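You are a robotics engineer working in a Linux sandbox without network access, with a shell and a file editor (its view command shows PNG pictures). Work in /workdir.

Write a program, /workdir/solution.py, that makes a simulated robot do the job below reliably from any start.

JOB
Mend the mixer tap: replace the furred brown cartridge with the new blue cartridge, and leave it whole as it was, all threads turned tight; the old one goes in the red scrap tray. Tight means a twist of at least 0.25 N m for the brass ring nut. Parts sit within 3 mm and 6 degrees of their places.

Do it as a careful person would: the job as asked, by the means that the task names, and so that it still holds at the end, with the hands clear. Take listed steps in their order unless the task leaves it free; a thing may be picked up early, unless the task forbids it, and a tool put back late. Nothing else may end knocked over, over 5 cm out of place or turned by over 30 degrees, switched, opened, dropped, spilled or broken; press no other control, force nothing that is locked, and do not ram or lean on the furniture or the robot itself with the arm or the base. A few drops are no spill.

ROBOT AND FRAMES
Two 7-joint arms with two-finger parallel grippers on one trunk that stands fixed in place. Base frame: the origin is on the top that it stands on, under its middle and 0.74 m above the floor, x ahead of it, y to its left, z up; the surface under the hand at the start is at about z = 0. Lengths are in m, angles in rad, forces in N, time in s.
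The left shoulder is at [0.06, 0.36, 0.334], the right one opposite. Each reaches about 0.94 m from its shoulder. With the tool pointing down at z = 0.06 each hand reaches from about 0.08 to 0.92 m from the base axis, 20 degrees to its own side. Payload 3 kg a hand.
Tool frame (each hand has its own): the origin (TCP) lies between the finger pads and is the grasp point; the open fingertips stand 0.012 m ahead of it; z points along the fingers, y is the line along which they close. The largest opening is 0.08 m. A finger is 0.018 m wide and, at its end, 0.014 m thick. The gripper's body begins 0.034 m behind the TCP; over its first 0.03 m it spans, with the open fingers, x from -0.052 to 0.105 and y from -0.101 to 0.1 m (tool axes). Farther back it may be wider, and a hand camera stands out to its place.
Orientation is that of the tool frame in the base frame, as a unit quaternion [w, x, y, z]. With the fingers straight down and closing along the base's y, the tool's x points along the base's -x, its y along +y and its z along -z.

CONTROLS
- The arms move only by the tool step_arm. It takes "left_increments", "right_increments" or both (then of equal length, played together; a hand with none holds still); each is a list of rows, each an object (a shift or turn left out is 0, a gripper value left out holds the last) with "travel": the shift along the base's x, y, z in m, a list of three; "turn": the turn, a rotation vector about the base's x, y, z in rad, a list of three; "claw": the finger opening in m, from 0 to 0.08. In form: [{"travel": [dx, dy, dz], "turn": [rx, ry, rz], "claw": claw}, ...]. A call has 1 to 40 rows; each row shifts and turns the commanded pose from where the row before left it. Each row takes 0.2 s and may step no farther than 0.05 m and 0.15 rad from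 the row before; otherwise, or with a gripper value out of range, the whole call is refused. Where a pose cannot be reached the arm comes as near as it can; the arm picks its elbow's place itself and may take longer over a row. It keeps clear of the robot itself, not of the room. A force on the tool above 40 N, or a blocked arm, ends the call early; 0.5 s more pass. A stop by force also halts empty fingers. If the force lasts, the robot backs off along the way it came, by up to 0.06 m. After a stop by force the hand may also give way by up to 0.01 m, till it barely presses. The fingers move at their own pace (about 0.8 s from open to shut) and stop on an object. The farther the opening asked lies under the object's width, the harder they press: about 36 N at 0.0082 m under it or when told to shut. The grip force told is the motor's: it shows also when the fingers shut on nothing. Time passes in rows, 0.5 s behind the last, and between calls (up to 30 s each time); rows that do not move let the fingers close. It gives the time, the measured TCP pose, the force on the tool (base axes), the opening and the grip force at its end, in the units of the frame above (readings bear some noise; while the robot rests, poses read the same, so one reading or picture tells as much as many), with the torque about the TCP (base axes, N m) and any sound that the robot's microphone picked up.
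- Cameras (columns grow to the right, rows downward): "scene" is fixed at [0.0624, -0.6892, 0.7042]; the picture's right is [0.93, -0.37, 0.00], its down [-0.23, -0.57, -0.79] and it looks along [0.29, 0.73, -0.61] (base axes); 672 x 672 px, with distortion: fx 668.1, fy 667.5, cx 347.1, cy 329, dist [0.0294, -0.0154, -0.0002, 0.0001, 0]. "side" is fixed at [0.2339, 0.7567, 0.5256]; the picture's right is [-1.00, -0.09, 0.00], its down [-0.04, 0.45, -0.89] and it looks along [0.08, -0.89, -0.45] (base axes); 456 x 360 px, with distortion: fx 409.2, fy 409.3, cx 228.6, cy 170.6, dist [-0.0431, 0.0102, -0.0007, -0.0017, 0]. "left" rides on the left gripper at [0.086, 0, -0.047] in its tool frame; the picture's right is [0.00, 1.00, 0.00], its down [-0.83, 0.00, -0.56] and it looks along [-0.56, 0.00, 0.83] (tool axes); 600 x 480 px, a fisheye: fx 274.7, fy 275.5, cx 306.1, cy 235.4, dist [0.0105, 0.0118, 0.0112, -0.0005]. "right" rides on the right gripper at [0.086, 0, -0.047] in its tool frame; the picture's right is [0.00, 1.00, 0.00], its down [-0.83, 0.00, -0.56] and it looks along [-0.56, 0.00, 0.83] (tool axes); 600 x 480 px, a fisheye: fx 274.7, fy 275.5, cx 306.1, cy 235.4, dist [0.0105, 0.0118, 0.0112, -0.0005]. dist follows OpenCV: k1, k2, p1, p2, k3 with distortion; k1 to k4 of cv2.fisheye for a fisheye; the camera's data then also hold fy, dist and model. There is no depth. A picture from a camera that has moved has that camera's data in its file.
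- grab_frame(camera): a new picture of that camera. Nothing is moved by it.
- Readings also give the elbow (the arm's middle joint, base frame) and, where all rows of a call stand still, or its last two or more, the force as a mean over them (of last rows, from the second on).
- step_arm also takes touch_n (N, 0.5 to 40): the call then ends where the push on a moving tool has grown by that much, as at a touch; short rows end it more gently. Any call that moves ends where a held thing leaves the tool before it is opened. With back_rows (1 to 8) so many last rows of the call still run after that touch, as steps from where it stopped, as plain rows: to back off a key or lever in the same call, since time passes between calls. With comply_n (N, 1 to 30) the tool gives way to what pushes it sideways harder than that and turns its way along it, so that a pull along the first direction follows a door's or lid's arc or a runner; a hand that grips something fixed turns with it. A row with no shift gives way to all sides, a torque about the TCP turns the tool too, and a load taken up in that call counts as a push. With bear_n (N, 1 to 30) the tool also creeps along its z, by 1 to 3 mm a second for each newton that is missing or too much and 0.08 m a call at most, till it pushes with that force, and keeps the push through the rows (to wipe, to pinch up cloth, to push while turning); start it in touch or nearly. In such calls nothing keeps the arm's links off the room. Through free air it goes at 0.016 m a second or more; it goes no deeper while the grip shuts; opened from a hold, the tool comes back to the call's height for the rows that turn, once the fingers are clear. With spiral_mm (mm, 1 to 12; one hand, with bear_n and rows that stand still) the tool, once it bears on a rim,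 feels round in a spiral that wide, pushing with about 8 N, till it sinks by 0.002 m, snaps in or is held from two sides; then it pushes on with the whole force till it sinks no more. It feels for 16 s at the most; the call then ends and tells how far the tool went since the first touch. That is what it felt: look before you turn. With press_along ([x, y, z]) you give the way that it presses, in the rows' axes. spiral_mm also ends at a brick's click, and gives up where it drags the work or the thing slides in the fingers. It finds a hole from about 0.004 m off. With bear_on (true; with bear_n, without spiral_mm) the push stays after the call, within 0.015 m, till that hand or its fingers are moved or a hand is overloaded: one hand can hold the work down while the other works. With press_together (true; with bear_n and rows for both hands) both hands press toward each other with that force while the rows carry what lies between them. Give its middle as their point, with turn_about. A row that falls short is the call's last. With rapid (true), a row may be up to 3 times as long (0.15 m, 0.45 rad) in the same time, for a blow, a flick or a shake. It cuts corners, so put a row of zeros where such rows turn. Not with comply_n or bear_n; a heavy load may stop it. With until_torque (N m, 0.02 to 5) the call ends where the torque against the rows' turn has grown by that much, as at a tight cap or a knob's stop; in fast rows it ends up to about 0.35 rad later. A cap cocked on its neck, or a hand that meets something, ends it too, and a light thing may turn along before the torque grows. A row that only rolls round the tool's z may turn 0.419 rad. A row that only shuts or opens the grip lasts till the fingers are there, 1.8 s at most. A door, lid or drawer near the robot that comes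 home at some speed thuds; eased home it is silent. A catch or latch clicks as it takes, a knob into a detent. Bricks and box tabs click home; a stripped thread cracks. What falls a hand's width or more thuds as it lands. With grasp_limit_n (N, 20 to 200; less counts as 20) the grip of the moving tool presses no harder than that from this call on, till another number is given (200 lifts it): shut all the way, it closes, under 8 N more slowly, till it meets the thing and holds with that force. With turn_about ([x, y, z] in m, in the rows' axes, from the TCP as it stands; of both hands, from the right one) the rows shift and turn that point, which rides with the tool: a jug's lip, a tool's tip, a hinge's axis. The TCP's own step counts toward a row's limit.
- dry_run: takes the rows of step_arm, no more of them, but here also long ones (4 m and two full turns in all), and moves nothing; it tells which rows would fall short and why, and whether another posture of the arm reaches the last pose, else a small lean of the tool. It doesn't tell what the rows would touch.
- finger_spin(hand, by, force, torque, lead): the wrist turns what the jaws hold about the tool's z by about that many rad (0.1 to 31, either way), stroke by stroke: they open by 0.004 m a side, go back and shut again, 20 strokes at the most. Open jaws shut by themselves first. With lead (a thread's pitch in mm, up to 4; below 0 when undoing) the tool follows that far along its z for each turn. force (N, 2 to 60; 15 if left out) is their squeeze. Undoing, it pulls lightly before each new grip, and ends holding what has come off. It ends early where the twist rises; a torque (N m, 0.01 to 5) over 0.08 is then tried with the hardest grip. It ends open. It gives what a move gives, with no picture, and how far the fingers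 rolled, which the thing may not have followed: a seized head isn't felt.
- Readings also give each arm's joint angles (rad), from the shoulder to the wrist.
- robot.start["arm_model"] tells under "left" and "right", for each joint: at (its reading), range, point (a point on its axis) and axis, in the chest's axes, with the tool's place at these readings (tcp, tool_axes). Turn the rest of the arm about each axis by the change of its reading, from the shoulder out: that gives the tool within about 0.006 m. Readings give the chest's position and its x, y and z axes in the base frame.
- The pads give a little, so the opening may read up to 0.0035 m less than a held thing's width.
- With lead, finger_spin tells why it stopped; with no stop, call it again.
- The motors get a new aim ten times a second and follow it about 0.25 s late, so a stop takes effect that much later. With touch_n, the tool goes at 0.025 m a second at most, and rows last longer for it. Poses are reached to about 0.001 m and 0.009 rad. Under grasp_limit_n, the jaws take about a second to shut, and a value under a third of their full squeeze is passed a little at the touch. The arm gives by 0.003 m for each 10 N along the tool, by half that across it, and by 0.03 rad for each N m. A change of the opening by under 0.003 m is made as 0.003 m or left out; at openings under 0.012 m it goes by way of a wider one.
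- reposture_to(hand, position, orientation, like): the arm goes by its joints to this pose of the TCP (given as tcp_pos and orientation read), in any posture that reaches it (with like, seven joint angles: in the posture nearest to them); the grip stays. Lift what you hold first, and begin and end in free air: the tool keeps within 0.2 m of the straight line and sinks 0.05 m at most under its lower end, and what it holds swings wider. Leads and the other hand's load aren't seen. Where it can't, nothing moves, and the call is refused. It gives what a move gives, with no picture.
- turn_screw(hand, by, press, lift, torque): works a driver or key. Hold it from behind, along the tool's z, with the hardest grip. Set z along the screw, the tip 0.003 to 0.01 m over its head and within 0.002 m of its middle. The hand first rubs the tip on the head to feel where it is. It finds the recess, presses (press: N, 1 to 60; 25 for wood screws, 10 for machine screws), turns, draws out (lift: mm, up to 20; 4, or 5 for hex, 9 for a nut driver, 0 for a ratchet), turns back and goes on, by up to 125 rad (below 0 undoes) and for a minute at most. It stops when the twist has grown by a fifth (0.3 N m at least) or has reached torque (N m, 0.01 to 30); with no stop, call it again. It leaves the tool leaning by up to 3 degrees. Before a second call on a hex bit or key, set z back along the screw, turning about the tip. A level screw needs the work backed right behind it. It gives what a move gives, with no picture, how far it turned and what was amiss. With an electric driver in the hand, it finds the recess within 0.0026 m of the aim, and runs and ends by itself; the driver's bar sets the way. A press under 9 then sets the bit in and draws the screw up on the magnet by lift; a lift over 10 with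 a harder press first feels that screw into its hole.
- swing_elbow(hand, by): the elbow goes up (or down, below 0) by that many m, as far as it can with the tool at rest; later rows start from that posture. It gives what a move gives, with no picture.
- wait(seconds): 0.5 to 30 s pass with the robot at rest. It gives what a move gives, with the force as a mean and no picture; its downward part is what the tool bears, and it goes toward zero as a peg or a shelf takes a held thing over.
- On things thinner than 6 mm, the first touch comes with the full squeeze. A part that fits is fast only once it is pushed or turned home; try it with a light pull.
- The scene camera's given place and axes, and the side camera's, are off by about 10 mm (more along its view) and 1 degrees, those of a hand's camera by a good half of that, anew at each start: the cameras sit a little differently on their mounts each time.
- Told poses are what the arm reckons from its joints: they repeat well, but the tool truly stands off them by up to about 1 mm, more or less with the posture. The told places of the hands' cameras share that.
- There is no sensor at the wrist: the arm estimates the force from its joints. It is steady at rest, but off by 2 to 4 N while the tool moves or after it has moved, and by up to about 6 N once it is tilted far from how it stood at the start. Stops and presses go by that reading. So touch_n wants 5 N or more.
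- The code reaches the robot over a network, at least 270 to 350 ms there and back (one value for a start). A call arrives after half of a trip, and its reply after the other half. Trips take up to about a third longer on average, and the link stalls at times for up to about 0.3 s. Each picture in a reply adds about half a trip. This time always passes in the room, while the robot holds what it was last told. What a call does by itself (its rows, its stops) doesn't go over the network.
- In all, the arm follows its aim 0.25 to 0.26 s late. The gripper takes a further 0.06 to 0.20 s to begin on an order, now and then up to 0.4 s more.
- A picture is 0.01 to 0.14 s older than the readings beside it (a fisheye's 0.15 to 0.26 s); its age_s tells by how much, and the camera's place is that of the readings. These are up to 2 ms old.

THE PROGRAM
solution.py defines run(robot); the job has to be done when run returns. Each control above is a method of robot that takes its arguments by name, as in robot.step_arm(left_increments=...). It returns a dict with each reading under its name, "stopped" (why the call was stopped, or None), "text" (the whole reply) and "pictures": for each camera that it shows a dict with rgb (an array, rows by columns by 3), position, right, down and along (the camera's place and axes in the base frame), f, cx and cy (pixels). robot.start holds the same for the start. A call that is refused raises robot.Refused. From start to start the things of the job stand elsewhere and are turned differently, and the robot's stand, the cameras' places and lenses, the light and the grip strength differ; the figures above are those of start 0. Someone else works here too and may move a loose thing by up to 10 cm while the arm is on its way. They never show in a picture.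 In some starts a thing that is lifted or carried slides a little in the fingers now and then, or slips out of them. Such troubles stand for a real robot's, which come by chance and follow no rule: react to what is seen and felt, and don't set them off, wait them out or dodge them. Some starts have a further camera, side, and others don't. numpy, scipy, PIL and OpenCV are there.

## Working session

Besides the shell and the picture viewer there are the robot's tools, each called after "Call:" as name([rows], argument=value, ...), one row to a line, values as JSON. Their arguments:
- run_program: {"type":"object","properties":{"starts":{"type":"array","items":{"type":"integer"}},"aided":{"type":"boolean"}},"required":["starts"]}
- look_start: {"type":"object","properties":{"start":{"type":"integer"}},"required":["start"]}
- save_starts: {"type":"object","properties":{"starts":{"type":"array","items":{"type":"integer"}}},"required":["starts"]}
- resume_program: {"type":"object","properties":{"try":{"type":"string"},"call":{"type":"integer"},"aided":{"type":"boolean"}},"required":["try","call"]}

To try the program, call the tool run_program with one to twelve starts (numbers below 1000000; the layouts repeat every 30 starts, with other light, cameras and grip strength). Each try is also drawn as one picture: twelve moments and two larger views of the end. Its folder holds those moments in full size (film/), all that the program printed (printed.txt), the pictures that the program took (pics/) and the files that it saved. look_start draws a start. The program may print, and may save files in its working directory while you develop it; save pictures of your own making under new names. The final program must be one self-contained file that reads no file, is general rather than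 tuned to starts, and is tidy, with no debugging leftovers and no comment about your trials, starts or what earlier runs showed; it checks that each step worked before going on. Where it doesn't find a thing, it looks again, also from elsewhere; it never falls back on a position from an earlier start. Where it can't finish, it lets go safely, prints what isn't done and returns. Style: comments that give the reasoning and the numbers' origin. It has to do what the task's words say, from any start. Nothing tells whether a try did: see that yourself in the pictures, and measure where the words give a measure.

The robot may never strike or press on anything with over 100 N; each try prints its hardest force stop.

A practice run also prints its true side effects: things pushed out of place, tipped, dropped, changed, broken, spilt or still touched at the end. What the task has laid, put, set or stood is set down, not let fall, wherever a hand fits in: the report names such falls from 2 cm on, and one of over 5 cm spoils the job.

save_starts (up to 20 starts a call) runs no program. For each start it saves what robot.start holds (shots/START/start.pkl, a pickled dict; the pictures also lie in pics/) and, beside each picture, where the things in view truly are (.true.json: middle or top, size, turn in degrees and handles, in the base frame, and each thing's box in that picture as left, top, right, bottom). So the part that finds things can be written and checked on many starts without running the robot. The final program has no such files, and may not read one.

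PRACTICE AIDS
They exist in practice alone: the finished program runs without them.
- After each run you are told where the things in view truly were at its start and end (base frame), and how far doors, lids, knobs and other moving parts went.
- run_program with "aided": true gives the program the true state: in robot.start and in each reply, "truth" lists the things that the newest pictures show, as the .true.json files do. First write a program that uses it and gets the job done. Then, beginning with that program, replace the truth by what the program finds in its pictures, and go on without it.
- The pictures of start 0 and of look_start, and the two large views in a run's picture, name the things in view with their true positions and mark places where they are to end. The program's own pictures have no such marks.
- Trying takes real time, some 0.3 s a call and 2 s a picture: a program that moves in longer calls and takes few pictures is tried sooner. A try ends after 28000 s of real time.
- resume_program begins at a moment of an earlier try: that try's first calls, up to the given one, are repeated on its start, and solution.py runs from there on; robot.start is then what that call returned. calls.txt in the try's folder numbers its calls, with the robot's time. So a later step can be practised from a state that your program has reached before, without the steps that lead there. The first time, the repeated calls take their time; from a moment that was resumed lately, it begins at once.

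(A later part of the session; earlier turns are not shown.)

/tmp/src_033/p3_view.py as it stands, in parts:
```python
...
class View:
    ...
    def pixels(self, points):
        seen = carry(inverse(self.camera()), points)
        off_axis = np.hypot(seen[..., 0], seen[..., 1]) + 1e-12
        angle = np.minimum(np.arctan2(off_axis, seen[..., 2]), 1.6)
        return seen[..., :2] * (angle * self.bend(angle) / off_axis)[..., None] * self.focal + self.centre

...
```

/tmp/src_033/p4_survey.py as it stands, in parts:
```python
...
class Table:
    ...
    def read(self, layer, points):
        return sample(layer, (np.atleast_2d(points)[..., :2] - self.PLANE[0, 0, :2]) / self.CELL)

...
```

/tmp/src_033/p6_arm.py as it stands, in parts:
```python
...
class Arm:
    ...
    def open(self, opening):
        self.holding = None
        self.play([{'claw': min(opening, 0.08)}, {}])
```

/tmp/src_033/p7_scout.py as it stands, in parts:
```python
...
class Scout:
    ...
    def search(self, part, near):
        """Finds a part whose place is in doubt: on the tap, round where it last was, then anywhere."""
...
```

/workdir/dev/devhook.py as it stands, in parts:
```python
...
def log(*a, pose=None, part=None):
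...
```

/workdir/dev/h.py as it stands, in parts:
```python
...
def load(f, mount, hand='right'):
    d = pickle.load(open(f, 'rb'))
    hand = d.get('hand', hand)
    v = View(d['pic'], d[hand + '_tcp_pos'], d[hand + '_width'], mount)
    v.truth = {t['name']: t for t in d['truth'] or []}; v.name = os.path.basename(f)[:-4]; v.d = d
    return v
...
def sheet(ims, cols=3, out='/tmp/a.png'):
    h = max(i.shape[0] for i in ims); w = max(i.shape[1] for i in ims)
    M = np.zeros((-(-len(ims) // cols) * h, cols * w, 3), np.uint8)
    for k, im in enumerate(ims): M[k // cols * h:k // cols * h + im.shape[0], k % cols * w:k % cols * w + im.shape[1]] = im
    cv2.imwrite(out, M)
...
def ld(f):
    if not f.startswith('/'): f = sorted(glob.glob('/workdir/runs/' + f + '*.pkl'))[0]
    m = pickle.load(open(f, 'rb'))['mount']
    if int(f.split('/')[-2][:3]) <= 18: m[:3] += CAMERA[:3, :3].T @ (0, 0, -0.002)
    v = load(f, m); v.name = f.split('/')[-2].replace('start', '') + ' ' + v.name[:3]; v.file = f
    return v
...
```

Call:
run_program(starts=[92,93,94,95,96,97,98,99,100,101,102,103], aided=true)

```text
start 92: the program ran to its end; ended at 598 s after 357 calls; force stops 0; side effects: none; picture: runs/033_start92/film.png
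truly, at the start (base frame, m): spare mixer tap middle [0.3, 0.084, 0.069], turned -123.0 degrees; blue cartridge middle [0.346, 0.325, 0.039], turned -90.0 degrees; chrome dome middle [0.33, 0.13, 0.143], turned -123.0 degrees; chrome lever middle [0.309, 0.098, 0.18], turned -123.0 degrees; tap scrap top [0.374, -0.157, 0.004], turned -74.0 degrees; mixer tap leaflet middle [0.578, 0.217, 0.133], turned -86.0 degrees
truly, at the end (base frame, m): spare mixer tap middle [0.3, 0.084, 0.069], turned -123.0 degrees; blue cartridge middle [0.329, 0.13, 0.147], turned -123.0 degrees; chrome dome middle [0.33, 0.13, 0.143], turned -74.0 degrees; chrome lever middle [0.309, 0.098, 0.18], turned -123.0 degrees; furred brown cartridge middle [0.375, -0.16, 0.039], turned -1.0 degrees; tap scrap top [0.374, -0.157, 0.004], turned -74.0 degrees; red scrap tray middle [0.374, -0.157, 0.013], turned -74.0 degrees; folded teal t-shirt middle [0.183, 0.871, 0.03], turned -89.0 degrees; folded teal t-shirt middle [0.189, 0.877, 0.01], turned -91.0 degrees
The tap is mended.

start 93: the program ran to its end; ended at 639 s after 401 calls; force stops 0; side effects: none; picture: runs/033_start93/film.png
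truly, at the start (base frame, m): spare mixer tap middle [0.32, -0.04, 0.069], turned -102.0 degrees; blue cartridge middle [0.346, 0.225, 0.039], turned -90.0 degrees; chrome dome middle [0.331, 0.013, 0.143], turned -102.0 degrees; chrome lever middle [0.323, -0.024, 0.18], turned -102.0 degrees; tap scrap top [0.358, -0.288, 0.004], turned -125.0 degrees; mixer tap leaflet middle [0.589, 0.159, 0.133], turned -100.0 degrees; red scrap tray middle [0.358, -0.288, 0.013], turned -125.0 degrees
truly, at the end (base frame, m): spare mixer tap middle [0.32, -0.04, 0.069], turned -102.0 degrees; blue cartridge middle [0.33, 0.013, 0.147], turned -102.0 degrees; chrome dome middle [0.331, 0.013, 0.143], turned -49.0 degrees; chrome lever middle [0.323, -0.024, 0.18], turned -102.0 degrees; furred brown cartridge middle [0.36, -0.289, 0.039], turned 31.0 degrees; tap scrap top [0.358, -0.288, 0.004], turned -125.0 degrees; red scrap tray middle [0.358, -0.288, 0.013], turned -125.0 degrees; folded teal t-shirt middle [0.183, 0.771, 0.03], turned -89.0 degrees; folded teal t-shirt middle [0.189, 0.776, 0.01], turned -91.0 degrees
Setback: the part slipped out of the fingers.
The tap is mended.

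start 94: the program ran to its end; ended at 596 s after 361 calls; force stops 0; side effects: none; picture: runs/033_start94/film.png
truly, at the start (base frame, m): spare mixer tap middle [0.38, 0.012, 0.069], turned -79.0 degrees; blue cartridge middle [0.346, 0.225, 0.039], turned -90.0 degrees; chrome dome middle [0.37, 0.066, 0.143], turned -79.0 degrees; chrome lever middle [0.377, 0.028, 0.18], turned -79.0 degrees; tap scrap top [0.362, -0.266, 0.004], turned -96.0 degrees; mixer tap leaflet middle [0.612, 0.21, 0.133], turned -85.0 degrees; white spares tray middle [0.348, 0.225, 0.007], turned -90.0 degrees; red scrap tray middle [0.362, -0.266, 0.013], turned -96.0 degrees
truly, at the end (base frame, m): spare mixer tap middle [0.38, 0.012, 0.069], turned -79.0 degrees; blue cartridge middle [0.369, 0.066, 0.147], turned -79.0 degrees; chrome dome middle [0.37, 0.066, 0.143], turned -87.0 degrees; chrome lever middle [0.377, 0.028, 0.18], turned -79.0 degrees; furred brown cartridge middle [0.361, -0.268, 0.039], turned -60.0 degrees; tap scrap top [0.362, -0.266, 0.004], turned -96.0 degrees; red scrap tray middle [0.362, -0.266, 0.013], turned -96.0 degrees; folded teal t-shirt middle [0.183, 0.771, 0.03], turned -89.0 degrees; folded teal t-shirt middle [0.189, 0.777, 0.01], turned -91.0 degrees
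The tap is mended.

start 95: the program ran to its end; ended at 612 s after 415 calls; force stops 0; side effects: none; picture: runs/033_start95/film.png
truly, at the start (base frame, m): spare mixer tap middle [0.279, 0.046, 0.069], turned -107.0 degrees; blue cartridge middle [0.246, 0.275, 0.039], turned -90.0 degrees; chrome dome middle [0.295, 0.098, 0.143], turned -107.0 degrees; chrome lever middle [0.284, 0.061, 0.18], turned -107.0 degrees; tap scrap top [0.317, -0.225, 0.004], turned -116.0 degrees; mixer tap leaflet middle [0.517, 0.246, 0.133], turned -93.0 degrees
truly, at the end (base frame, m): spare mixer tap middle [0.279, 0.046, 0.069], turned -107.0 degrees; blue cartridge middle [0.295, 0.099, 0.147], turned -107.0 degrees; chrome dome middle [0.295, 0.098, 0.143], turned -73.0 degrees; chrome lever middle [0.284, 0.062, 0.18], turned -107.0 degrees; furred brown cartridge middle [0.32, -0.227, 0.039], turned 32.0 degrees; tap scrap top [0.317, -0.225, 0.004], turned -116.0 degrees; red scrap tray middle [0.317, -0.225, 0.013], turned -116.0 degrees; folded teal t-shirt middle [0.083, 0.821, 0.03], turned -89.0 degrees; folded teal t-shirt middle [0.089, 0.826, 0.01], turned -91.0 degrees; wooden linen tray middle [0.408, 0.865, 0.015], turned -90.0 degrees
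Setback: the new cartridge is no longer where it was.
The tap is mended.

start 96: the program ran to its end; ended at 2859 s after 680 calls; force stops 0; side effects: none; picture: runs/033_start96/film.png
truly, at the start (base frame, m): spare mixer tap middle [0.271, -0.087, 0.069], turned -104.0 degrees; blue cartridge middle [0.246, 0.125, 0.039], turned -90.0 degrees; chrome dome middle [0.284, -0.034, 0.143], turned -104.0 degrees; chrome lever middle [0.275, -0.071, 0.18], turned -104.0 degrees; tap scrap top [0.317, -0.309, 0.004], turned -93.0 degrees; mixer tap leaflet middle [0.517, 0.1, 0.133], turned -87.0 degrees; red scrap tray middle [0.317, -0.309, 0.013], turned -93.0 degrees
truly, at the end (base frame, m): spare mixer tap middle [0.271, -0.087, 0.069], turned -104.0 degrees; blue cartridge middle [0.246, 0.125, 0.039], turned -90.0 degrees; brass ring nut middle [0.284, -0.034, 0.142], turned -104.0 degrees; chrome dome middle [0.284, -0.034, 0.143], turned -104.0 degrees; chrome lever middle [0.37, -0.093, 0.032], turned -161.0 degrees; furred brown cartridge middle [0.282, -0.034, 0.147], turned -104.0 degrees; tap scrap top [0.317, -0.309, 0.004], turned -93.0 degrees; mixer tap leaflet middle [0.517, 0.1, 0.133], turned -87.0 degrees; white spares tray middle [0.248, 0.125, 0.007], turned -90.0 degrees; red scrap tray middle [0.317, -0.309, 0.013], turned -93.0 degrees
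Setback: the part slipped out of the fingers.
Setback: the lever is out of reach.
Setback: the lever is out of reach.
Setback: the lever is out of reach.
Setback: the lever is out of reach.
Setback: the lever is out of reach.
Setback: the lever is out of reach.
Setback: the lever is out of reach.
Setback: the lever is out of reach.
Setback: the lever is out of reach.
Giving up: trying again has not helped. Not done: take off the lever; take off the dome; unscrew the ring nut; put the old cartridge in the red tray; fit the new cartridge; screw the ring nut tight; fit the dome; fit the lever; see that the old cartridge is still in the tray.

start 97: the program ran to its end; ended at 599 s after 355 calls; force stops 1, the hardest at 40 N; side effects: none; picture: runs/033_start97/film.png
truly, at the start (base frame, m): spare mixer tap middle [0.302, -0.021, 0.069], turned -80.0 degrees; blue cartridge middle [0.346, 0.225, 0.039], turned -90.0 degrees; chrome dome middle [0.293, 0.033, 0.143], turned -80.0 degrees; chrome lever middle [0.3, -0.005, 0.18], turned -80.0 degrees; tap scrap top [0.331, -0.267, 0.004], turned -90.0 degrees; mixer tap leaflet middle [0.609, 0.216, 0.133], turned -86.0 degrees; red scrap tray middle [0.331, -0.267, 0.013], turned -90.0 degrees; white spares tray middle [0.348, 0.225, 0.007], turned -90.0 degrees
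truly, at the end (base frame, m): spare mixer tap middle [0.302, -0.021, 0.069], turned -80.0 degrees; blue cartridge middle [0.292, 0.032, 0.147], turned -80.0 degrees; chrome dome middle [0.293, 0.033, 0.143], turned -76.0 degrees; chrome lever middle [0.3, -0.005, 0.18], turned -80.0 degrees; furred brown cartridge middle [0.329, -0.267, 0.039], turned -60.0 degrees; tap scrap top [0.331, -0.267, 0.004], turned -90.0 degrees; red scrap tray middle [0.331, -0.267, 0.013], turned -90.0 degrees; folded teal t-shirt middle [0.183, 0.771, 0.03], turned -89.0 degrees; folded teal t-shirt middle [0.189, 0.776, 0.01], turned -91.0 degrees
The tap is mended.

start 98: the program ran to its end; ended at 582 s after 370 calls; force stops 2, the hardest at 40 N; side effects: none; picture: runs/033_start98/film.png
truly, at the start (base frame, m): spare mixer tap middle [0.288, -0.1, 0.069], turned -120.0 degrees; blue cartridge middle [0.346, 0.125, 0.039], turned -90.0 degrees; chrome dome middle [0.315, -0.052, 0.143], turned -120.0 degrees; chrome lever middle [0.296, -0.085, 0.18], turned -120.0 degrees; tap scrap top [0.363, -0.351, 0.004], turned -105.0 degrees; mixer tap leaflet middle [0.581, 0.127, 0.133], turned -97.0 degrees; white spares tray middle [0.348, 0.125, 0.007], turned -90.0 degrees; red scrap tray middle [0.363, -0.351, 0.013], turned -105.0 degrees
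truly, at the end (base frame, m): spare mixer tap middle [0.288, -0.099, 0.069], turned -120.0 degrees; blue cartridge middle [0.314, -0.051, 0.147], turned -120.0 degrees; chrome dome middle [0.315, -0.052, 0.143], turned -85.0 degrees; chrome lever middle [0.296, -0.085, 0.18], turned -120.0 degrees; furred brown cartridge middle [0.364, -0.353, 0.039], turned 32.0 degrees; tap scrap top [0.363, -0.351, 0.004], turned -105.0 degrees; red scrap tray middle [0.363, -0.351, 0.013], turned -105.0 degrees; folded teal t-shirt middle [0.183, 0.671, 0.03], turned -89.0 degrees
The tap is mended.

start 99: the program ran to its end; ended at 576 s after 367 calls; force stops 0; side effects: none; picture: runs/033_start99/film.png
truly, at the start (base frame, m): spare mixer tap middle [0.32, -0.027, 0.069], turned -93.0 degrees; blue cartridge middle [0.346, 0.225, 0.039], turned -90.0 degrees; chrome dome middle [0.323, 0.027, 0.143], turned -93.0 degrees; chrome lever middle [0.321, -0.01, 0.18], turned -93.0 degrees; tap scrap top [0.332, -0.267, 0.004], turned -70.0 degrees; mixer tap leaflet middle [0.594, 0.229, 0.133], turned -93.0 degrees; white spares tray middle [0.348, 0.225, 0.007], turned -90.0 degrees
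truly, at the end (base frame, m): spare mixer tap middle [0.32, -0.027, 0.069], turned -93.0 degrees; blue cartridge middle [0.322, 0.027, 0.147], turned -94.0 degrees; chrome dome middle [0.323, 0.028, 0.143], turned -82.0 degrees; chrome lever middle [0.321, -0.01, 0.18], turned -93.0 degrees; furred brown cartridge middle [0.332, -0.27, 0.039], turned -89.0 degrees; tap scrap top [0.332, -0.267, 0.004], turned -70.0 degrees; red scrap tray middle [0.332, -0.267, 0.013], turned -70.0 degrees; folded teal t-shirt middle [0.183, 0.771, 0.03], turned -89.0 degrees; folded teal t-shirt middle [0.189, 0.776, 0.01], turned -91.0 degrees
The tap is mended.

start 100: the program ran to its end; ended at 603 s after 364 calls; force stops 0; side effects: none; picture: runs/033_start100/film.png
truly, at the start (base frame, m): spare mixer tap middle [0.249, -0.044, 0.069], turned -135.0 degrees; blue cartridge middle [0.296, 0.175, 0.039], turned -90.0 degrees; chrome dome middle [0.288, -0.005, 0.143], turned -135.0 degrees; chrome lever middle [0.261, -0.032, 0.18], turned -135.0 degrees; tap scrap top [0.334, -0.28, 0.004], turned -77.0 degrees; mixer tap leaflet middle [0.55, 0.148, 0.133], turned -82.0 degrees; red scrap tray middle [0.334, -0.28, 0.013], turned -77.0 degrees
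truly, at the end (base frame, m): spare mixer tap middle [0.249, -0.044, 0.069], turned -135.0 degrees; blue cartridge middle [0.286, -0.004, 0.147], turned -135.0 degrees; chrome dome middle [0.288, -0.005, 0.143], turned -77.0 degrees; chrome lever middle [0.261, -0.032, 0.18], turned -135.0 degrees; furred brown cartridge middle [0.334, -0.282, 0.039], turned -1.0 degrees; tap scrap top [0.334, -0.28, 0.004], turned -77.0 degrees; red scrap tray middle [0.334, -0.28, 0.013], turned -77.0 degrees; folded teal t-shirt middle [0.133, 0.721, 0.03], turned -89.0 degrees; folded teal t-shirt middle [0.139, 0.726, 0.01], turned -91.0 degrees
The tap is mended.

start 101: the program ran to its end; ended at 790 s after 483 calls; force stops 0; side effects: none; picture: runs/033_start101/film.png
truly, at the start (base frame, m): spare mixer tap middle [0.427, -0.03, 0.069], turned -91.0 degrees; blue cartridge middle [0.346, 0.225, 0.039], turned -90.0 degrees; chrome dome middle [0.427, 0.025, 0.143], turned -91.0 degrees; chrome lever middle [0.427, -0.013, 0.18], turned -91.0 degrees; tap scrap top [0.368, -0.266, 0.004], turned -97.0 degrees; mixer tap leaflet middle [0.633, 0.194, 0.133], turned -89.0 degrees; white spares tray middle [0.348, 0.225, 0.007], turned -90.0 degrees; red scrap tray middle [0.368, -0.266, 0.013], turned -97.0 degrees
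truly, at the end (base frame, m): spare mixer tap middle [0.426, -0.03, 0.069], turned -91.0 degrees; blue cartridge middle [0.426, 0.025, 0.147], turned -91.0 degrees; chrome dome middle [0.427, 0.025, 0.143], turned 136.0 degrees; chrome lever middle [0.427, -0.013, 0.18], turned -91.0 degrees; furred brown cartridge middle [0.367, -0.268, 0.039], turned -60.0 degrees; tap scrap top [0.368, -0.266, 0.004], turned -97.0 degrees; red scrap tray middle [0.368, -0.266, 0.013], turned -97.0 degrees; folded teal t-shirt middle [0.183, 0.771, 0.03], turned -89.0 degrees; folded teal t-shirt middle [0.189, 0.776, 0.01], turned -91.0 degrees
Setback: the part slipped out of the fingers.
The tap is mended.

start 102: the program ran to its end; ended at 609 s after 357 calls; force stops 0; side effects: none; picture: runs/033_start102/film.png
truly, at the start (base frame, m): spare mixer tap middle [0.314, -0.066, 0.069], turned -90.0 degrees; blue cartridge middle [0.296, 0.175, 0.039], turned -90.0 degrees; chrome dome middle [0.314, -0.011, 0.143], turned -90.0 degrees; chrome lever middle [0.314, -0.049, 0.18], turned -90.0 degrees; tap scrap top [0.291, -0.282, 0.004], turned -98.0 degrees; mixer tap leaflet middle [0.532, 0.135, 0.133], turned -91.0 degrees
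truly, at the end (base frame, m): spare mixer tap middle [0.314, -0.066, 0.069], turned -90.0 degrees; blue cartridge middle [0.313, -0.011, 0.147], turned -90.0 degrees; chrome dome middle [0.314, -0.011, 0.143], turned -87.0 degrees; chrome lever middle [0.314, -0.049, 0.18], turned -90.0 degrees; furred brown cartridge middle [0.292, -0.282, 0.039], turned -105.0 degrees; tap scrap top [0.291, -0.282, 0.004], turned -98.0 degrees; red scrap tray middle [0.291, -0.282, 0.013], turned -98.0 degrees; folded teal t-shirt middle [0.133, 0.721, 0.03], turned -89.0 degrees; folded teal t-shirt middle [0.139, 0.726, 0.01], turned -91.0 degrees
The tap is mended.

start 103: the program ran to its end; ended at 577 s after 355 calls; force stops 0; side effects: none; picture: runs/033_start103/film.png
truly, at the start (base frame, m): spare mixer tap middle [0.333, 0.005, 0.069], turned -137.0 degrees; blue cartridge middle [0.346, 0.275, 0.039], turned -90.0 degrees; chrome dome middle [0.373, 0.042, 0.143], turned -137.0 degrees; chrome lever middle [0.345, 0.017, 0.18], turned -137.0 degrees; tap scrap top [0.343, -0.238, 0.004], turned -86.0 degrees; mixer tap leaflet middle [0.608, 0.241, 0.133], turned -88.0 degrees; white spares tray middle [0.348, 0.275, 0.007], turned -90.0 degrees; red scrap tray middle [0.343, -0.238, 0.013], turned -86.0 degrees
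truly, at the end (base frame, m): spare mixer tap middle [0.333, 0.005, 0.069], turned -137.0 degrees; blue cartridge middle [0.372, 0.043, 0.147], turned -137.0 degrees; chrome dome middle [0.373, 0.042, 0.143], turned -83.0 degrees; chrome lever middle [0.345, 0.017, 0.18], turned -137.0 degrees; furred brown cartridge middle [0.343, -0.242, 0.039], turned 0.0 degrees; tap scrap top [0.343, -0.238, 0.004], turned -86.0 degrees; red scrap tray middle [0.343, -0.238, 0.013], turned -86.0 degrees; folded teal t-shirt middle [0.189, 0.826, 0.01], turned -91.0 degrees
The tap is mended.
```

```bash
cd /workdir/runs/033_start96; grep -nE '^#|^@|left the tool|fall short|heard' log.txt | cut -c1-230 | head -70
```

```text
6:@ 000_prepare-survey_
9:@ 001_prepare-survey_
12:@ 002_survey-measure_tap_
15:@ 003_survey-measure_tap_
18:@ 004_survey-measure_tap_
21:@ 005_survey-measure_tap_
24:@ 006_survey-measure_tap_
27:@ 007_survey-measure_tap_
28:# tap [ 0.2849 -0.0343] -104.1190056376928 0.3273693191727431 [ 2.7633  3.9696  0.5192 -6.0407  1.6488 -5.1157]
31:@ 008_search-look_over_newcartridge
32:# candidates new cartridge [(0.43, [0.251, 0.125, 0.035]), (0.1, [0.246, 0.111, 0.017])]
35:@ 009_examine-look_round_newcartridge
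38:@ 010_examine-look_round_newcartridge
41:@ 011_examine-look_round_newcartridge
44:@ 012_examine-look_round_newcartridge
45:# candidates new cartridge [(0.42, [0.247, 0.125, 0.039]), (0.02, [0.272, 0.135, 0.022])]
46:# examine new cartridge 4 0.42 at [0.247 0.125 0.039] tilt 0 ERR [ 1.3  0.3 -1. ] dyaw -1.7 truetilt 0
47:# lug [0.4, -0.03, 0.02, -0.04] at [0.247 0.125 0.039] tilt 0 ERR [ 1.3  0.3 -1. ] dyaw -1.7 truetilt 0
50:@ 013_pull_off-hover_over_tap_lever
53:[108.2] r p=[ 0.2851 -0.0347  0.185 ] yaw=-104.2 lean=[ 0.1 -0.2] F=[-1.   0.4  1.4] Tz=-0.06 w=0.0316 g=34 j7=-0.49 heard: pop
55:# cheapest 1.3 tilt 0
56:# placing [ 0.45 -0.38  0.  ] lean 0
57:# low 0.215
59:[114.7] r p=[ 0.336  -0.1402  0.2151] yaw=-118.0 lean=[ 0.1 -0.1] F=[-0.8  0.7  1.3] Tz=-0.21 w=0.0000 g=27 j7=-0.56 stopped in row 5 (right hand): the held thing left the tool; the commanded pose is now the measured one
60:# TROUBLE the part slipped out of the fingers
64:@ 014_search-look_over_lever
67:@ 015_examine-look_round_lever
70:@ 016_examine-look_round_lever
73:@ 017_examine-look_round_lever
76:@ 018_examine-look_round_lever
77:# odd 0.04 0.0
78:# examine lever 4 0.04 at [ 0.268 -0.062  0.179] tilt 9 ERR [-101.7   31.3  147.4] dyaw 44.9 truetilt 90
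81:@ 019_search-look_over_lever
82:# candidates lever [(0.05, [0.282, -0.195, 0.007]), (0.08, [0.284, -0.176, 0.045]), (0.22, [0.387, -0.085, 0.011]), (0.11, [0.237, -0.201, 0.011])]
85:@ 020_examine-look_round_lever
88:@ 021_examine-look_round_lever
91:@ 022_examine-look_round_lever
92:# candidates lever [(0.12, [0.377, -0.104, 0.008]), (0.1, [0.368, -0.092, 0.01]), (0.12, [0.386, -0.088, 0.021]), (0.13, [0.373, -0.101, 0.011])]
93:# odd 0.13 0.2 at [ 0.371 -0.093  0.031] tilt 96 ERR [ 1.3  0.5 -1.2] dyaw -0.2 truetilt 90
94:# examine lever 3 0.13 at [ 0.373 -0.101  0.011] tilt 175 ERR [  3.5  -8.2 -21.4] dyaw 17.3 truetilt 90
97:@ 023_search-look_over_lever
98:# candidates lever [(0.12, [0.346, 0.023, 0.008]), (0.09, [0.379, -0.048, 0.012]), (0.09, [0.397, -0.016, 0.016]), (0.18, [0.369, -0.077, 0.011])]
101:@ 024_examine-look_round_lever
104:@ 025_examine-look_round_lever
107:@ 026_examine-look_round_lever
110:@ 027_examine-look_round_lever
111:# candidates lever [(0.12, [0.376, -0.102, 0.004]), (0.1, [0.377, -0.102, 0.004]), (0.14, [0.367, -0.092, 0.019]), (0.13, [0.379, -0.107, 0.008])]
112:# odd 0.14 0.21 at [ 0.371 -0.093  0.031] tilt 93 ERR [ 1.  -0.  -1.3] dyaw -0.4 truetilt 90
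113:# examine lever 4 0.14 at [ 0.367 -0.092  0.019] tilt 93 ERR [ -3.    1.  -13.4] dyaw -3.3 truetilt 90
116:@ 028_search-look_over_lever
117:# candidates lever [(0.19, [0.327, -0.264, 0.007]), (0.26, [0.332, -0.192, 0.009]), (0.06, [0.34, -0.16, 0.013]), (0.03, [0.211, -0.138, 0.043])]
120:@ 029_examine-look_round_lever
123:@ 030_examine-look_round_lever
126:@ 031_examine-look_round_lever
127:# candidates lever [(0.05, [0.326, -0.171, 0.034]), (0.11, [0.324, -0.189, 0.004]), (0.07, [0.305, -0.173, 0.046]), (0.05, [0.306, -0.175, 0.042])]
128:# odd 0.11 0.13 at [ 0.34  -0.181  0.034] tilt 97 ERR [-30.2 -87.9   1.5] dyaw -111.6 truetilt 90
129:# examine lever 3 0.11 at [ 0.324 -0.189  0.004] tilt 83 ERR [-45.9 -95.7 -27.5] dyaw -120.0 truetilt 90
132:@ 032_examine-look_round_lever
135:@ 033_examine-look_round_lever
138:@ 034_examine-look_round_lever
139:# candidates lever [(0.09, [0.335, -0.247, 0.012]), (0.05, [0.333, -0.264, 0.008]), (0.08, [0.326, -0.263, 0.006]), (0.09, [0.331, -0.253, 0.011])]
140:# odd 0.09 0.1 at [ 0.328 -0.26   0.018] tilt 167 ERR [ -41.8 -167.   -13.9] dyaw -23.0 truetilt 90
141:# examine lever 3 0.09 at [ 0.331 -0.253  0.011] tilt 173 ERR [ -39.  -159.9  -20.6] dyaw -33.0 truetilt 90
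144:@ 035_search-look_over_lever
145:# candidates lever [(0.18, [0.376, -0.107, 0.008]), (0.18, [0.405, -0.104, 0.012]), (0.18, [0.353, -0.048, 0.045]), (0.18, [0.382, -0.105, 0.01])]
148:@ 036_examine-look_round_lever
151:@ 037_examine-look_round_lever
154:@ 038_examine-look_round_lever
157:@ 039_examine-look_round_lever
158:# candidates lever [(0.06, [0.367, -0.041, -0.004]), (0.06, [0.368, -0.086, 0.008]), (0.06, [0.363, -0.044, -0.004]), (0.07, [0.365, -0.051, 0.009])]
```

```bash
cd /workdir/dev; grep -nE '^# (examine|odd|TROUB)' ../runs/033_start96/log.txt | cut -c1-200 | sed -n 12,50p; python - <<'EOF'
from h import *
vs=[ld('033_start96/%03d'%k) for k in (24,25,26,27)]
print(vs[0].truth['chrome lever'])
ims=[]
for v in vs:
    c=v.pixels(np.array([[0.37,-0.093,0.03]]))[0]; r=120; S=500; k=S/(2*r); M=np.array([[k,0,S/2-k*c[0]],[0,k,S/2-k*c[1]]])
    ims.append(cv2.warpAffine(np.clip(v.rgb*min(2.5,110/v.rgb.mean()),0,255).astype(np.uint8)[:,:,::-1],M,(S,S),flags=cv2.INTER_CUBIC))
sheet(ims,2)
EOF
```

```text
141:# examine lever 3 0.09 at [ 0.331 -0.253  0.011] tilt 173 ERR [ -39.  -159.9  -20.6] dyaw -33.0 truetilt 90
159:# odd 0.07 0.04 at [ 0.372 -0.075  0.033] tilt 172 ERR [ 1.8 17.6  1. ] dyaw -175.0 truetilt 90
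160:# examine lever 4 0.07 at [ 0.365 -0.051  0.009] tilt 178 ERR [ -5.  42. -23.] dyaw -96.9 truetilt 90
171:# odd 0.14 0.27 at [ 0.371 -0.093  0.031] tilt 88 ERR [ 1.  -0.3 -1.4] dyaw 0.4 truetilt 90
172:# examine lever 3 0.27 at [ 0.371 -0.093  0.031] tilt 88 ERR [ 1.  -0.3 -1.4] dyaw 0.4 truetilt 90
173:# TROUBLE the lever is out of reach
186:# odd 0.07 0.07 at [ 0.516 -0.152  0.033] tilt 150 ERR [146.3 -59.5   1. ] dyaw 161.3 truetilt 90
187:# examine lever 2 0.07 at [ 0.492 -0.14   0.009] tilt 15 ERR [122.4 -47.5 -22.5] dyaw -29.2 truetilt 90
195:# odd 0.13 0.18 at [ 0.402 -0.087  0.04 ] tilt 99 ERR [31.6  5.7  7.9] dyaw -17.5 truetilt 90
196:# examine lever 2 0.13 at [ 0.411 -0.097  0.008] tilt 98 ERR [ 41.2  -3.8 -24.2] dyaw -10.8 truetilt 90
211:# odd 0.15 0.26 at [ 0.371 -0.093  0.03 ] tilt 88 ERR [ 0.8  0.  -1.9] dyaw 0.2 truetilt 90
212:# examine lever 3 0.26 at [ 0.371 -0.093  0.03 ] tilt 88 ERR [ 0.8  0.  -1.9] dyaw 0.2 truetilt 90
213:# TROUBLE the lever is out of reach
226:# odd 0.14 0.18 at [ 0.402 -0.087  0.041] tilt 98 ERR [31.6  5.7  8.7] dyaw -16.2 truetilt 90
227:# examine lever 2 0.14 at [ 0.412 -0.097  0.009] tilt 98 ERR [ 41.8  -4.4 -23.4] dyaw -10.4 truetilt 90
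235:# odd 0.06 0.06 at [ 0.52  -0.157  0.04 ] tilt 142 ERR [150.  -64.3   7.7] dyaw -11.1 truetilt 90
236:# examine lever 2 0.06 at [ 0.491 -0.141  0.01 ] tilt 14 ERR [120.7 -47.6 -21.9] dyaw -28.9 truetilt 90
245:# odd 0.14 0.19 at [ 0.577 -0.129  0.028] tilt 80 ERR [206.9 -36.   -4.1] dyaw -12.8 truetilt 90
246:# examine lever 1 0.14 at [ 0.56  -0.102  0.01 ] tilt 104 ERR [189.5  -8.5 -22.5] dyaw -17.7 truetilt 90
260:# odd 0.13 0.21 at [ 0.371 -0.094  0.031] tilt 87 ERR [ 0.9 -0.7 -1.3] dyaw 0.1 truetilt 90
261:# examine lever 4 0.13 at [ 0.367 -0.092  0.017] tilt 88 ERR [ -3.    0.5 -15.5] dyaw -3.2 truetilt 90
279:# odd 0.16 0.22 at [ 0.371 -0.094  0.03 ] tilt 86 ERR [ 0.7 -0.6 -2. ] dyaw -0.0 truetilt 90
280:# examine lever 4 0.16 at [ 0.37  -0.098  0.017] tilt 87 ERR [ -0.4  -4.7 -15.1] dyaw 5.4 truetilt 90
288:# odd 0.1 0.1 at [0.423 0.019 0.025] tilt 38 ERR [ 53.3 111.7  -6.7] dyaw 77.3 truetilt 90
289:# examine lever 2 0.1 at [0.429 0.022 0.01 ] tilt 176 ERR [ 59.2 115.2 -21.6] dyaw 56.3 truetilt 90
307:# odd 0.07 0.08 at [ 0.339 -0.181  0.034] tilt 95 ERR [-31.  -88.    1.7] dyaw -110.6 truetilt 90
308:# examine lever 4 0.07 at [ 0.344 -0.191  0.006] tilt 98 ERR [-26.3 -97.5 -25.9] dyaw -115.8 truetilt 90
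322:# odd 0.07 0.05 at [ 0.348 -0.134  0.   ] tilt 85 ERR [-22.1 -41.4 -31.6] dyaw 36.1 truetilt 90
323:# examine lever 4 0.07 at [ 0.332 -0.185  0.002] tilt 104 ERR [-38.2 -92.3 -29.8] dyaw -121.2 truetilt 90
341:# odd 0.09 0.07 at [0.271 0.103 0.019] tilt 166 ERR [-99.3 195.9 -13.1] dyaw 116.3 truetilt 90
342:# examine lever 4 0.09 at [0.294 0.126 0.012] tilt 175 ERR [-76.5 219.4 -20.1] dyaw 74.3 truetilt 90
356:# odd 0.08 0.08 at [0.293 0.123 0.011] tilt 168 ERR [-76.7 216.3 -20.6] dyaw 77.4 truetilt 90
357:# examine lever 4 0.08 at [0.295 0.09  0.009] tilt 96 ERR [-74.8 183.3 -22.9] dyaw -113.7 truetilt 90
371:# odd 0.06 0.05 at [ 0.376 -0.049  0.014] tilt 12 ERR [  5.7  44.2 -17.8] dyaw -97.1 truetilt 90
372:# examine lever 4 0.06 at [ 0.38  -0.048  0.015] tilt 180 ERR [ 10.2  44.5 -17.5] dyaw -71.6 truetilt 90
390:# odd 0.1 0.07 at [ 0.338 -0.18   0.03 ] tilt 94 ERR [-32.1 -86.7  -1.5] dyaw -111.6 truetilt 90
391:# examine lever 4 0.1 at [ 0.325 -0.189  0.006] tilt 84 ERR [-45.2 -96.4 -26. ] dyaw -119.7 truetilt 90
402:# odd 0.14 0.23 at [ 0.371 -0.093  0.031] tilt 87 ERR [ 1.  -0.3 -1.3] dyaw 0.0 truetilt 90
403:# examine lever 3 0.23 at [ 0.371 -0.093  0.031] tilt 87 ERR [ 1.  -0.3 -1.3] dyaw 0.0 truetilt 90
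{'name': 'chrome lever', 'centre': [0.37, -0.093, 0.032], 'size': [0.108, 0.032, 0.024], 'yaw': -161.0, 'tilt': 90, 'foot_top_z': [-0.005, 0.069]}
```

View /tmp/a.png

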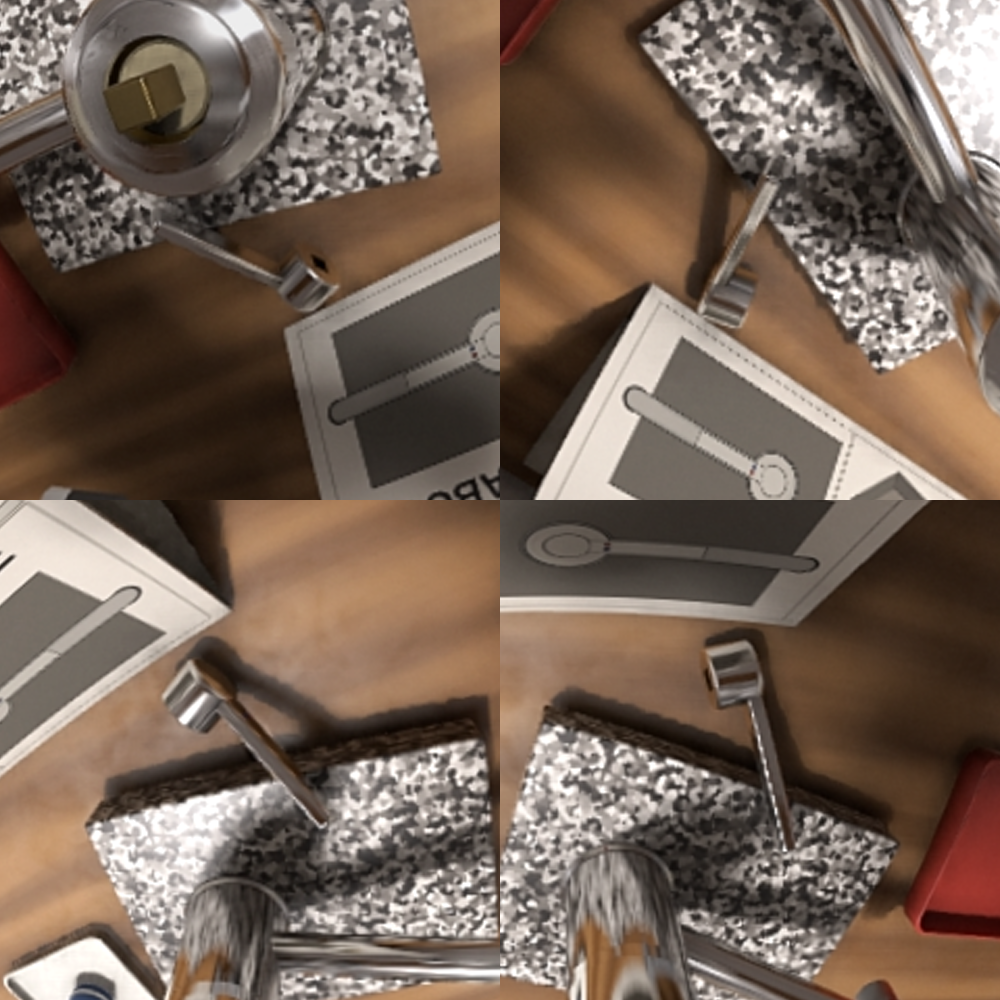

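```bash
cd /workdir/dev; cat > /tmp/slips.py <<'EOF'
import glob,re,pickle,os,numpy as np,sys
TN={'lever':'chrome lever','dome':'chrome dome','ringnut':'brass ring nut','oldcartridge':'furred brown cartridge','newcartridge':'blue cartridge'}
for d in sorted(glob.glob('/workdir/runs/0[2-9]*_start*')):
    if int(d.split('/')[-1][:3])<int(sys.argv[1]): continue
    try: L=open(d+'/log.txt').read().split('\n')
    except: continue
    for i,l in enumerate(L):
        if 'TROUBLE the part slipped' in l or l.startswith('# DROP'):
            prev=[x for x in L[:i] if x.startswith('[')][-1]
            p=re.search(r'p=\[(.*?)\]',prev)[1]
            pics=[x.split()[1] for x in L[i:] if x.startswith('@')][:60]
            if not pics: continue
            part=pics[0].split('_')[-1]; t=None
            for f in pics:
                if f.split('_')[-1]!=part: break
                try: tr=pickle.load(open(d+'/'+f+'.pkl','rb'))['truth'] or []
                except: continue
                t=next((x for x in tr if x['name']==TN.get(part)),None)
                if t: break
            ok='mended' in open(d+'/printed.txt').read()
            print(d.split('/')[-1],'NAT' if 'slipped' in l else 'inj',part,'hand',np.array(p.split(),float).round(2),'->',t and (t['centre'],t['tilt']),'OK' if ok else 'FAIL')
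EOF
python /tmp/slips.py 20
```

```text
021_start16 NAT ringnut hand [ 0.5  -0.17  0.13] -> ([0.501, -0.142, 0.014], 0) FAIL
023_start0 inj lever hand [ 0.3  -0.04  0.25] -> ([0.287, -0.078, 0.041], 11) FAIL
023_start1 inj lever hand [0.25 0.12 0.22] -> ([0.193, 0.046, 0.013], 90) FAIL
023_start2 inj ringnut hand [ 0.37 -0.06  0.25] -> ([0.37, -0.061, 0.014], 0) FAIL
023_start2 inj newcartridge hand [0.33 0.13 0.24] -> ([0.328, 0.131, 0.147], 0) FAIL
023_start4 inj dome hand [ 0.51 -0.24  0.14] -> ([0.503, -0.398, 0.023], 180) FAIL
023_start5 inj lever hand [ 0.41 -0.09  0.08] -> ([0.343, -0.116, 0.013], 90) FAIL
023_start6 inj ringnut hand [ 0.34 -0.31  0.25] -> ([0.34, -0.307, 0.018], 0) FAIL
023_start6 inj newcartridge hand [ 0.28 -0.03  0.25] -> ([0.282, -0.034, 0.147], 0) FAIL
023_start7 inj oldcartridge hand [ 0.33 -0.27  0.18] -> ([0.329, -0.271, 0.039], 0) FAIL
023_start7 inj dome hand [ 0.48 -0.24  0.25] -> ([0.497, -0.198, 0.028], 90) FAIL
023_start9 inj oldcartridge hand [ 0.33 -0.27  0.18] -> ([0.331, -0.268, 0.039], 0) FAIL
023_start9 NAT ringnut hand [ 0.59 -0.11  0.16] -> ([0.59, -0.109, 0.014], 0) FAIL
024_start41 NAT ringnut hand [ 0.34 -0.04  0.25] -> ([0.305, -0.06, 0.014], 0) FAIL
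024_start41 NAT lever hand [0.26 0.   0.13] -> ([0.25, 0.002, 0.008], 11) FAIL
025_start30 inj dome hand [ 0.39 -0.35  0.16] -> ([0.39, -0.361, 0.243], 3) FAIL
025_start35 inj lever hand [ 0.42 -0.11  0.25] -> ([0.352, -0.12, 0.012], 179) FAIL
025_start35 inj dome hand [ 0.4  -0.17  0.25] -> ([0.436, 0.009, 0.023], 180) FAIL
025_start35 inj oldcartridge hand [ 0.31 -0.04  0.28] -> ([0.405, 0.035, 0.017], 91) FAIL
025_start43 inj lever hand [ 0.39 -0.    0.25] -> ([0.345, 0.016, 0.181], 0) FAIL
025_start44 inj lever hand [ 0.45 -0.17  0.23] -> ([0.404, -0.128, 0.008], 11) OK
025_start44 inj dome hand [ 0.4  -0.19  0.25] -> ([0.376, -0.008, 0.023], 180) OK
025_start44 inj oldcartridge hand [ 0.3  -0.2   0.15] -> ([0.299, -0.207, 0.039], 0) OK
025_start45 inj ringnut hand [ 0.45 -0.19  0.34] -> ([0.437, -0.169, 0.014], 0) FAIL
025_start45 inj oldcartridge hand [ 0.35 -0.06  0.25] -> ([0.348, -0.051, 0.163], 25) FAIL
025_start47 inj lever hand [ 0.35 -0.21  0.25] -> ([0.319, -0.265, 0.008], 11) FAIL
025_start48 inj lever hand [ 0.34 -0.08  0.25] -> ([0.342, -0.018, 0.044], 90) FAIL
025_start49 inj lever hand [ 0.42 -0.16  0.25] -> ([0.341, -0.126, 0.012], 179) FAIL
027_start43 inj lever hand [ 0.39 -0.    0.25] -> ([0.346, 0.016, 0.181], 0) FAIL
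027_start43 inj dome hand [0.38 0.02 0.25] -> ([0.366, 0.027, 0.169], 36) FAIL
027_start45 inj ringnut hand [ 0.45 -0.19  0.34] -> ([0.438, -0.169, 0.014], 0) OK
027_start45 inj oldcartridge hand [ 0.35 -0.06  0.25] -> ([0.348, -0.063, 0.147], 0) OK
027_start45 inj lever hand [ 0.42 -0.3   0.25] -> ([0.43, -0.217, 0.008], 11) OK
027_start47 inj lever hand [ 0.24 -0.13  0.25] -> ([0.283, -0.142, 0.045], 179) FAIL
027_start48 inj lever hand [ 0.34 -0.08  0.25] -> ([0.37, 0.037, 0.029], 159) FAIL
027_start49 inj lever hand [ 0.42 -0.16  0.25] -> ([0.339, -0.133, 0.012], 179) FAIL
027_start61 inj lever hand [ 0.39 -0.02  0.25] -> ([0.376, -0.028, 0.177], 16) FAIL
027_start61 inj newcartridge hand [0.37 0.03 0.25] -> ([0.35, 0.156, 0.018], 89) FAIL
027_start61 NAT newcartridge hand [ 0.6  -0.45  0.07] -> ([0.617, -0.455, 0.017], 90) FAIL
028_start60 NAT oldcartridge hand [0.27 0.02 0.25] -> ([0.291, 0.021, 0.157], 80) FAIL
028_start65 NAT ringnut hand [ 0.38 -0.38  0.19] -> ([0.37, -0.487, 0.014], 180) OK
028_start65 NAT dome hand [ 0.45 -0.3   0.09] -> ([0.454, -0.283, 0.023], 0) OK
028_start70 NAT dome hand [ 0.47 -0.37  0.09] -> ([0.451, -0.474, 0.023], 180) OK
028_start71 NAT dome hand [ 0.55 -0.25  0.08] -> ([0.557, -0.226, 0.023], 0) OK
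028_start77 NAT dome hand [ 0.5  -0.43  0.07] -> ([0.496, -0.433, 0.023], 0) OK
032_start65 NAT oldcartridge hand [0.3  0.1  0.25] -> ([0.356, 0.237, 0.018], 90) FAIL
032_start73 NAT dome hand [ 0.49 -0.27  0.18] -> ([0.492, -0.219, 0.023], 0) OK
032_start74 NAT oldcartridge hand [0.24 0.12 0.25] -> ([0.023, 0.091, 0.016], 90) FAIL
032_start75 NAT dome hand [ 0.45 -0.46  0.06] -> ([0.453, -0.457, 0.023], 0) FAIL
032_start75 NAT dome hand [ 0.45 -0.46  0.25] -> ([0.406, -0.674, 0.028], 89) FAIL
032_start90 NAT ringnut hand [ 0.49 -0.28  0.13] -> ([0.547, -0.417, 0.014], 180) OK
032_start90 NAT ringnut hand [ 0.51 -0.38  0.25] -> ([0.525, -0.457, 0.014], 0) OK
032_start90 NAT ringnut hand [ 0.49 -0.28  0.23] -> ([0.46, -0.279, 0.025], 90) OK
032_start90 NAT ringnut hand [ 0.49 -0.28  0.25] -> ([0.49, -0.392, 0.014], 180) OK
033_start101 NAT dome hand [ 0.55 -0.25  0.16] -> ([0.547, -0.121, 0.023], 180) OK
033_start93 NAT dome hand [0.33 0.01 0.23] -> ([0.331, 0.013, 0.144], 0) OK
033_start96 NAT lever hand [ 0.34 -0.14  0.22] -> ([0.37, -0.093, 0.032], 90) FAIL
```

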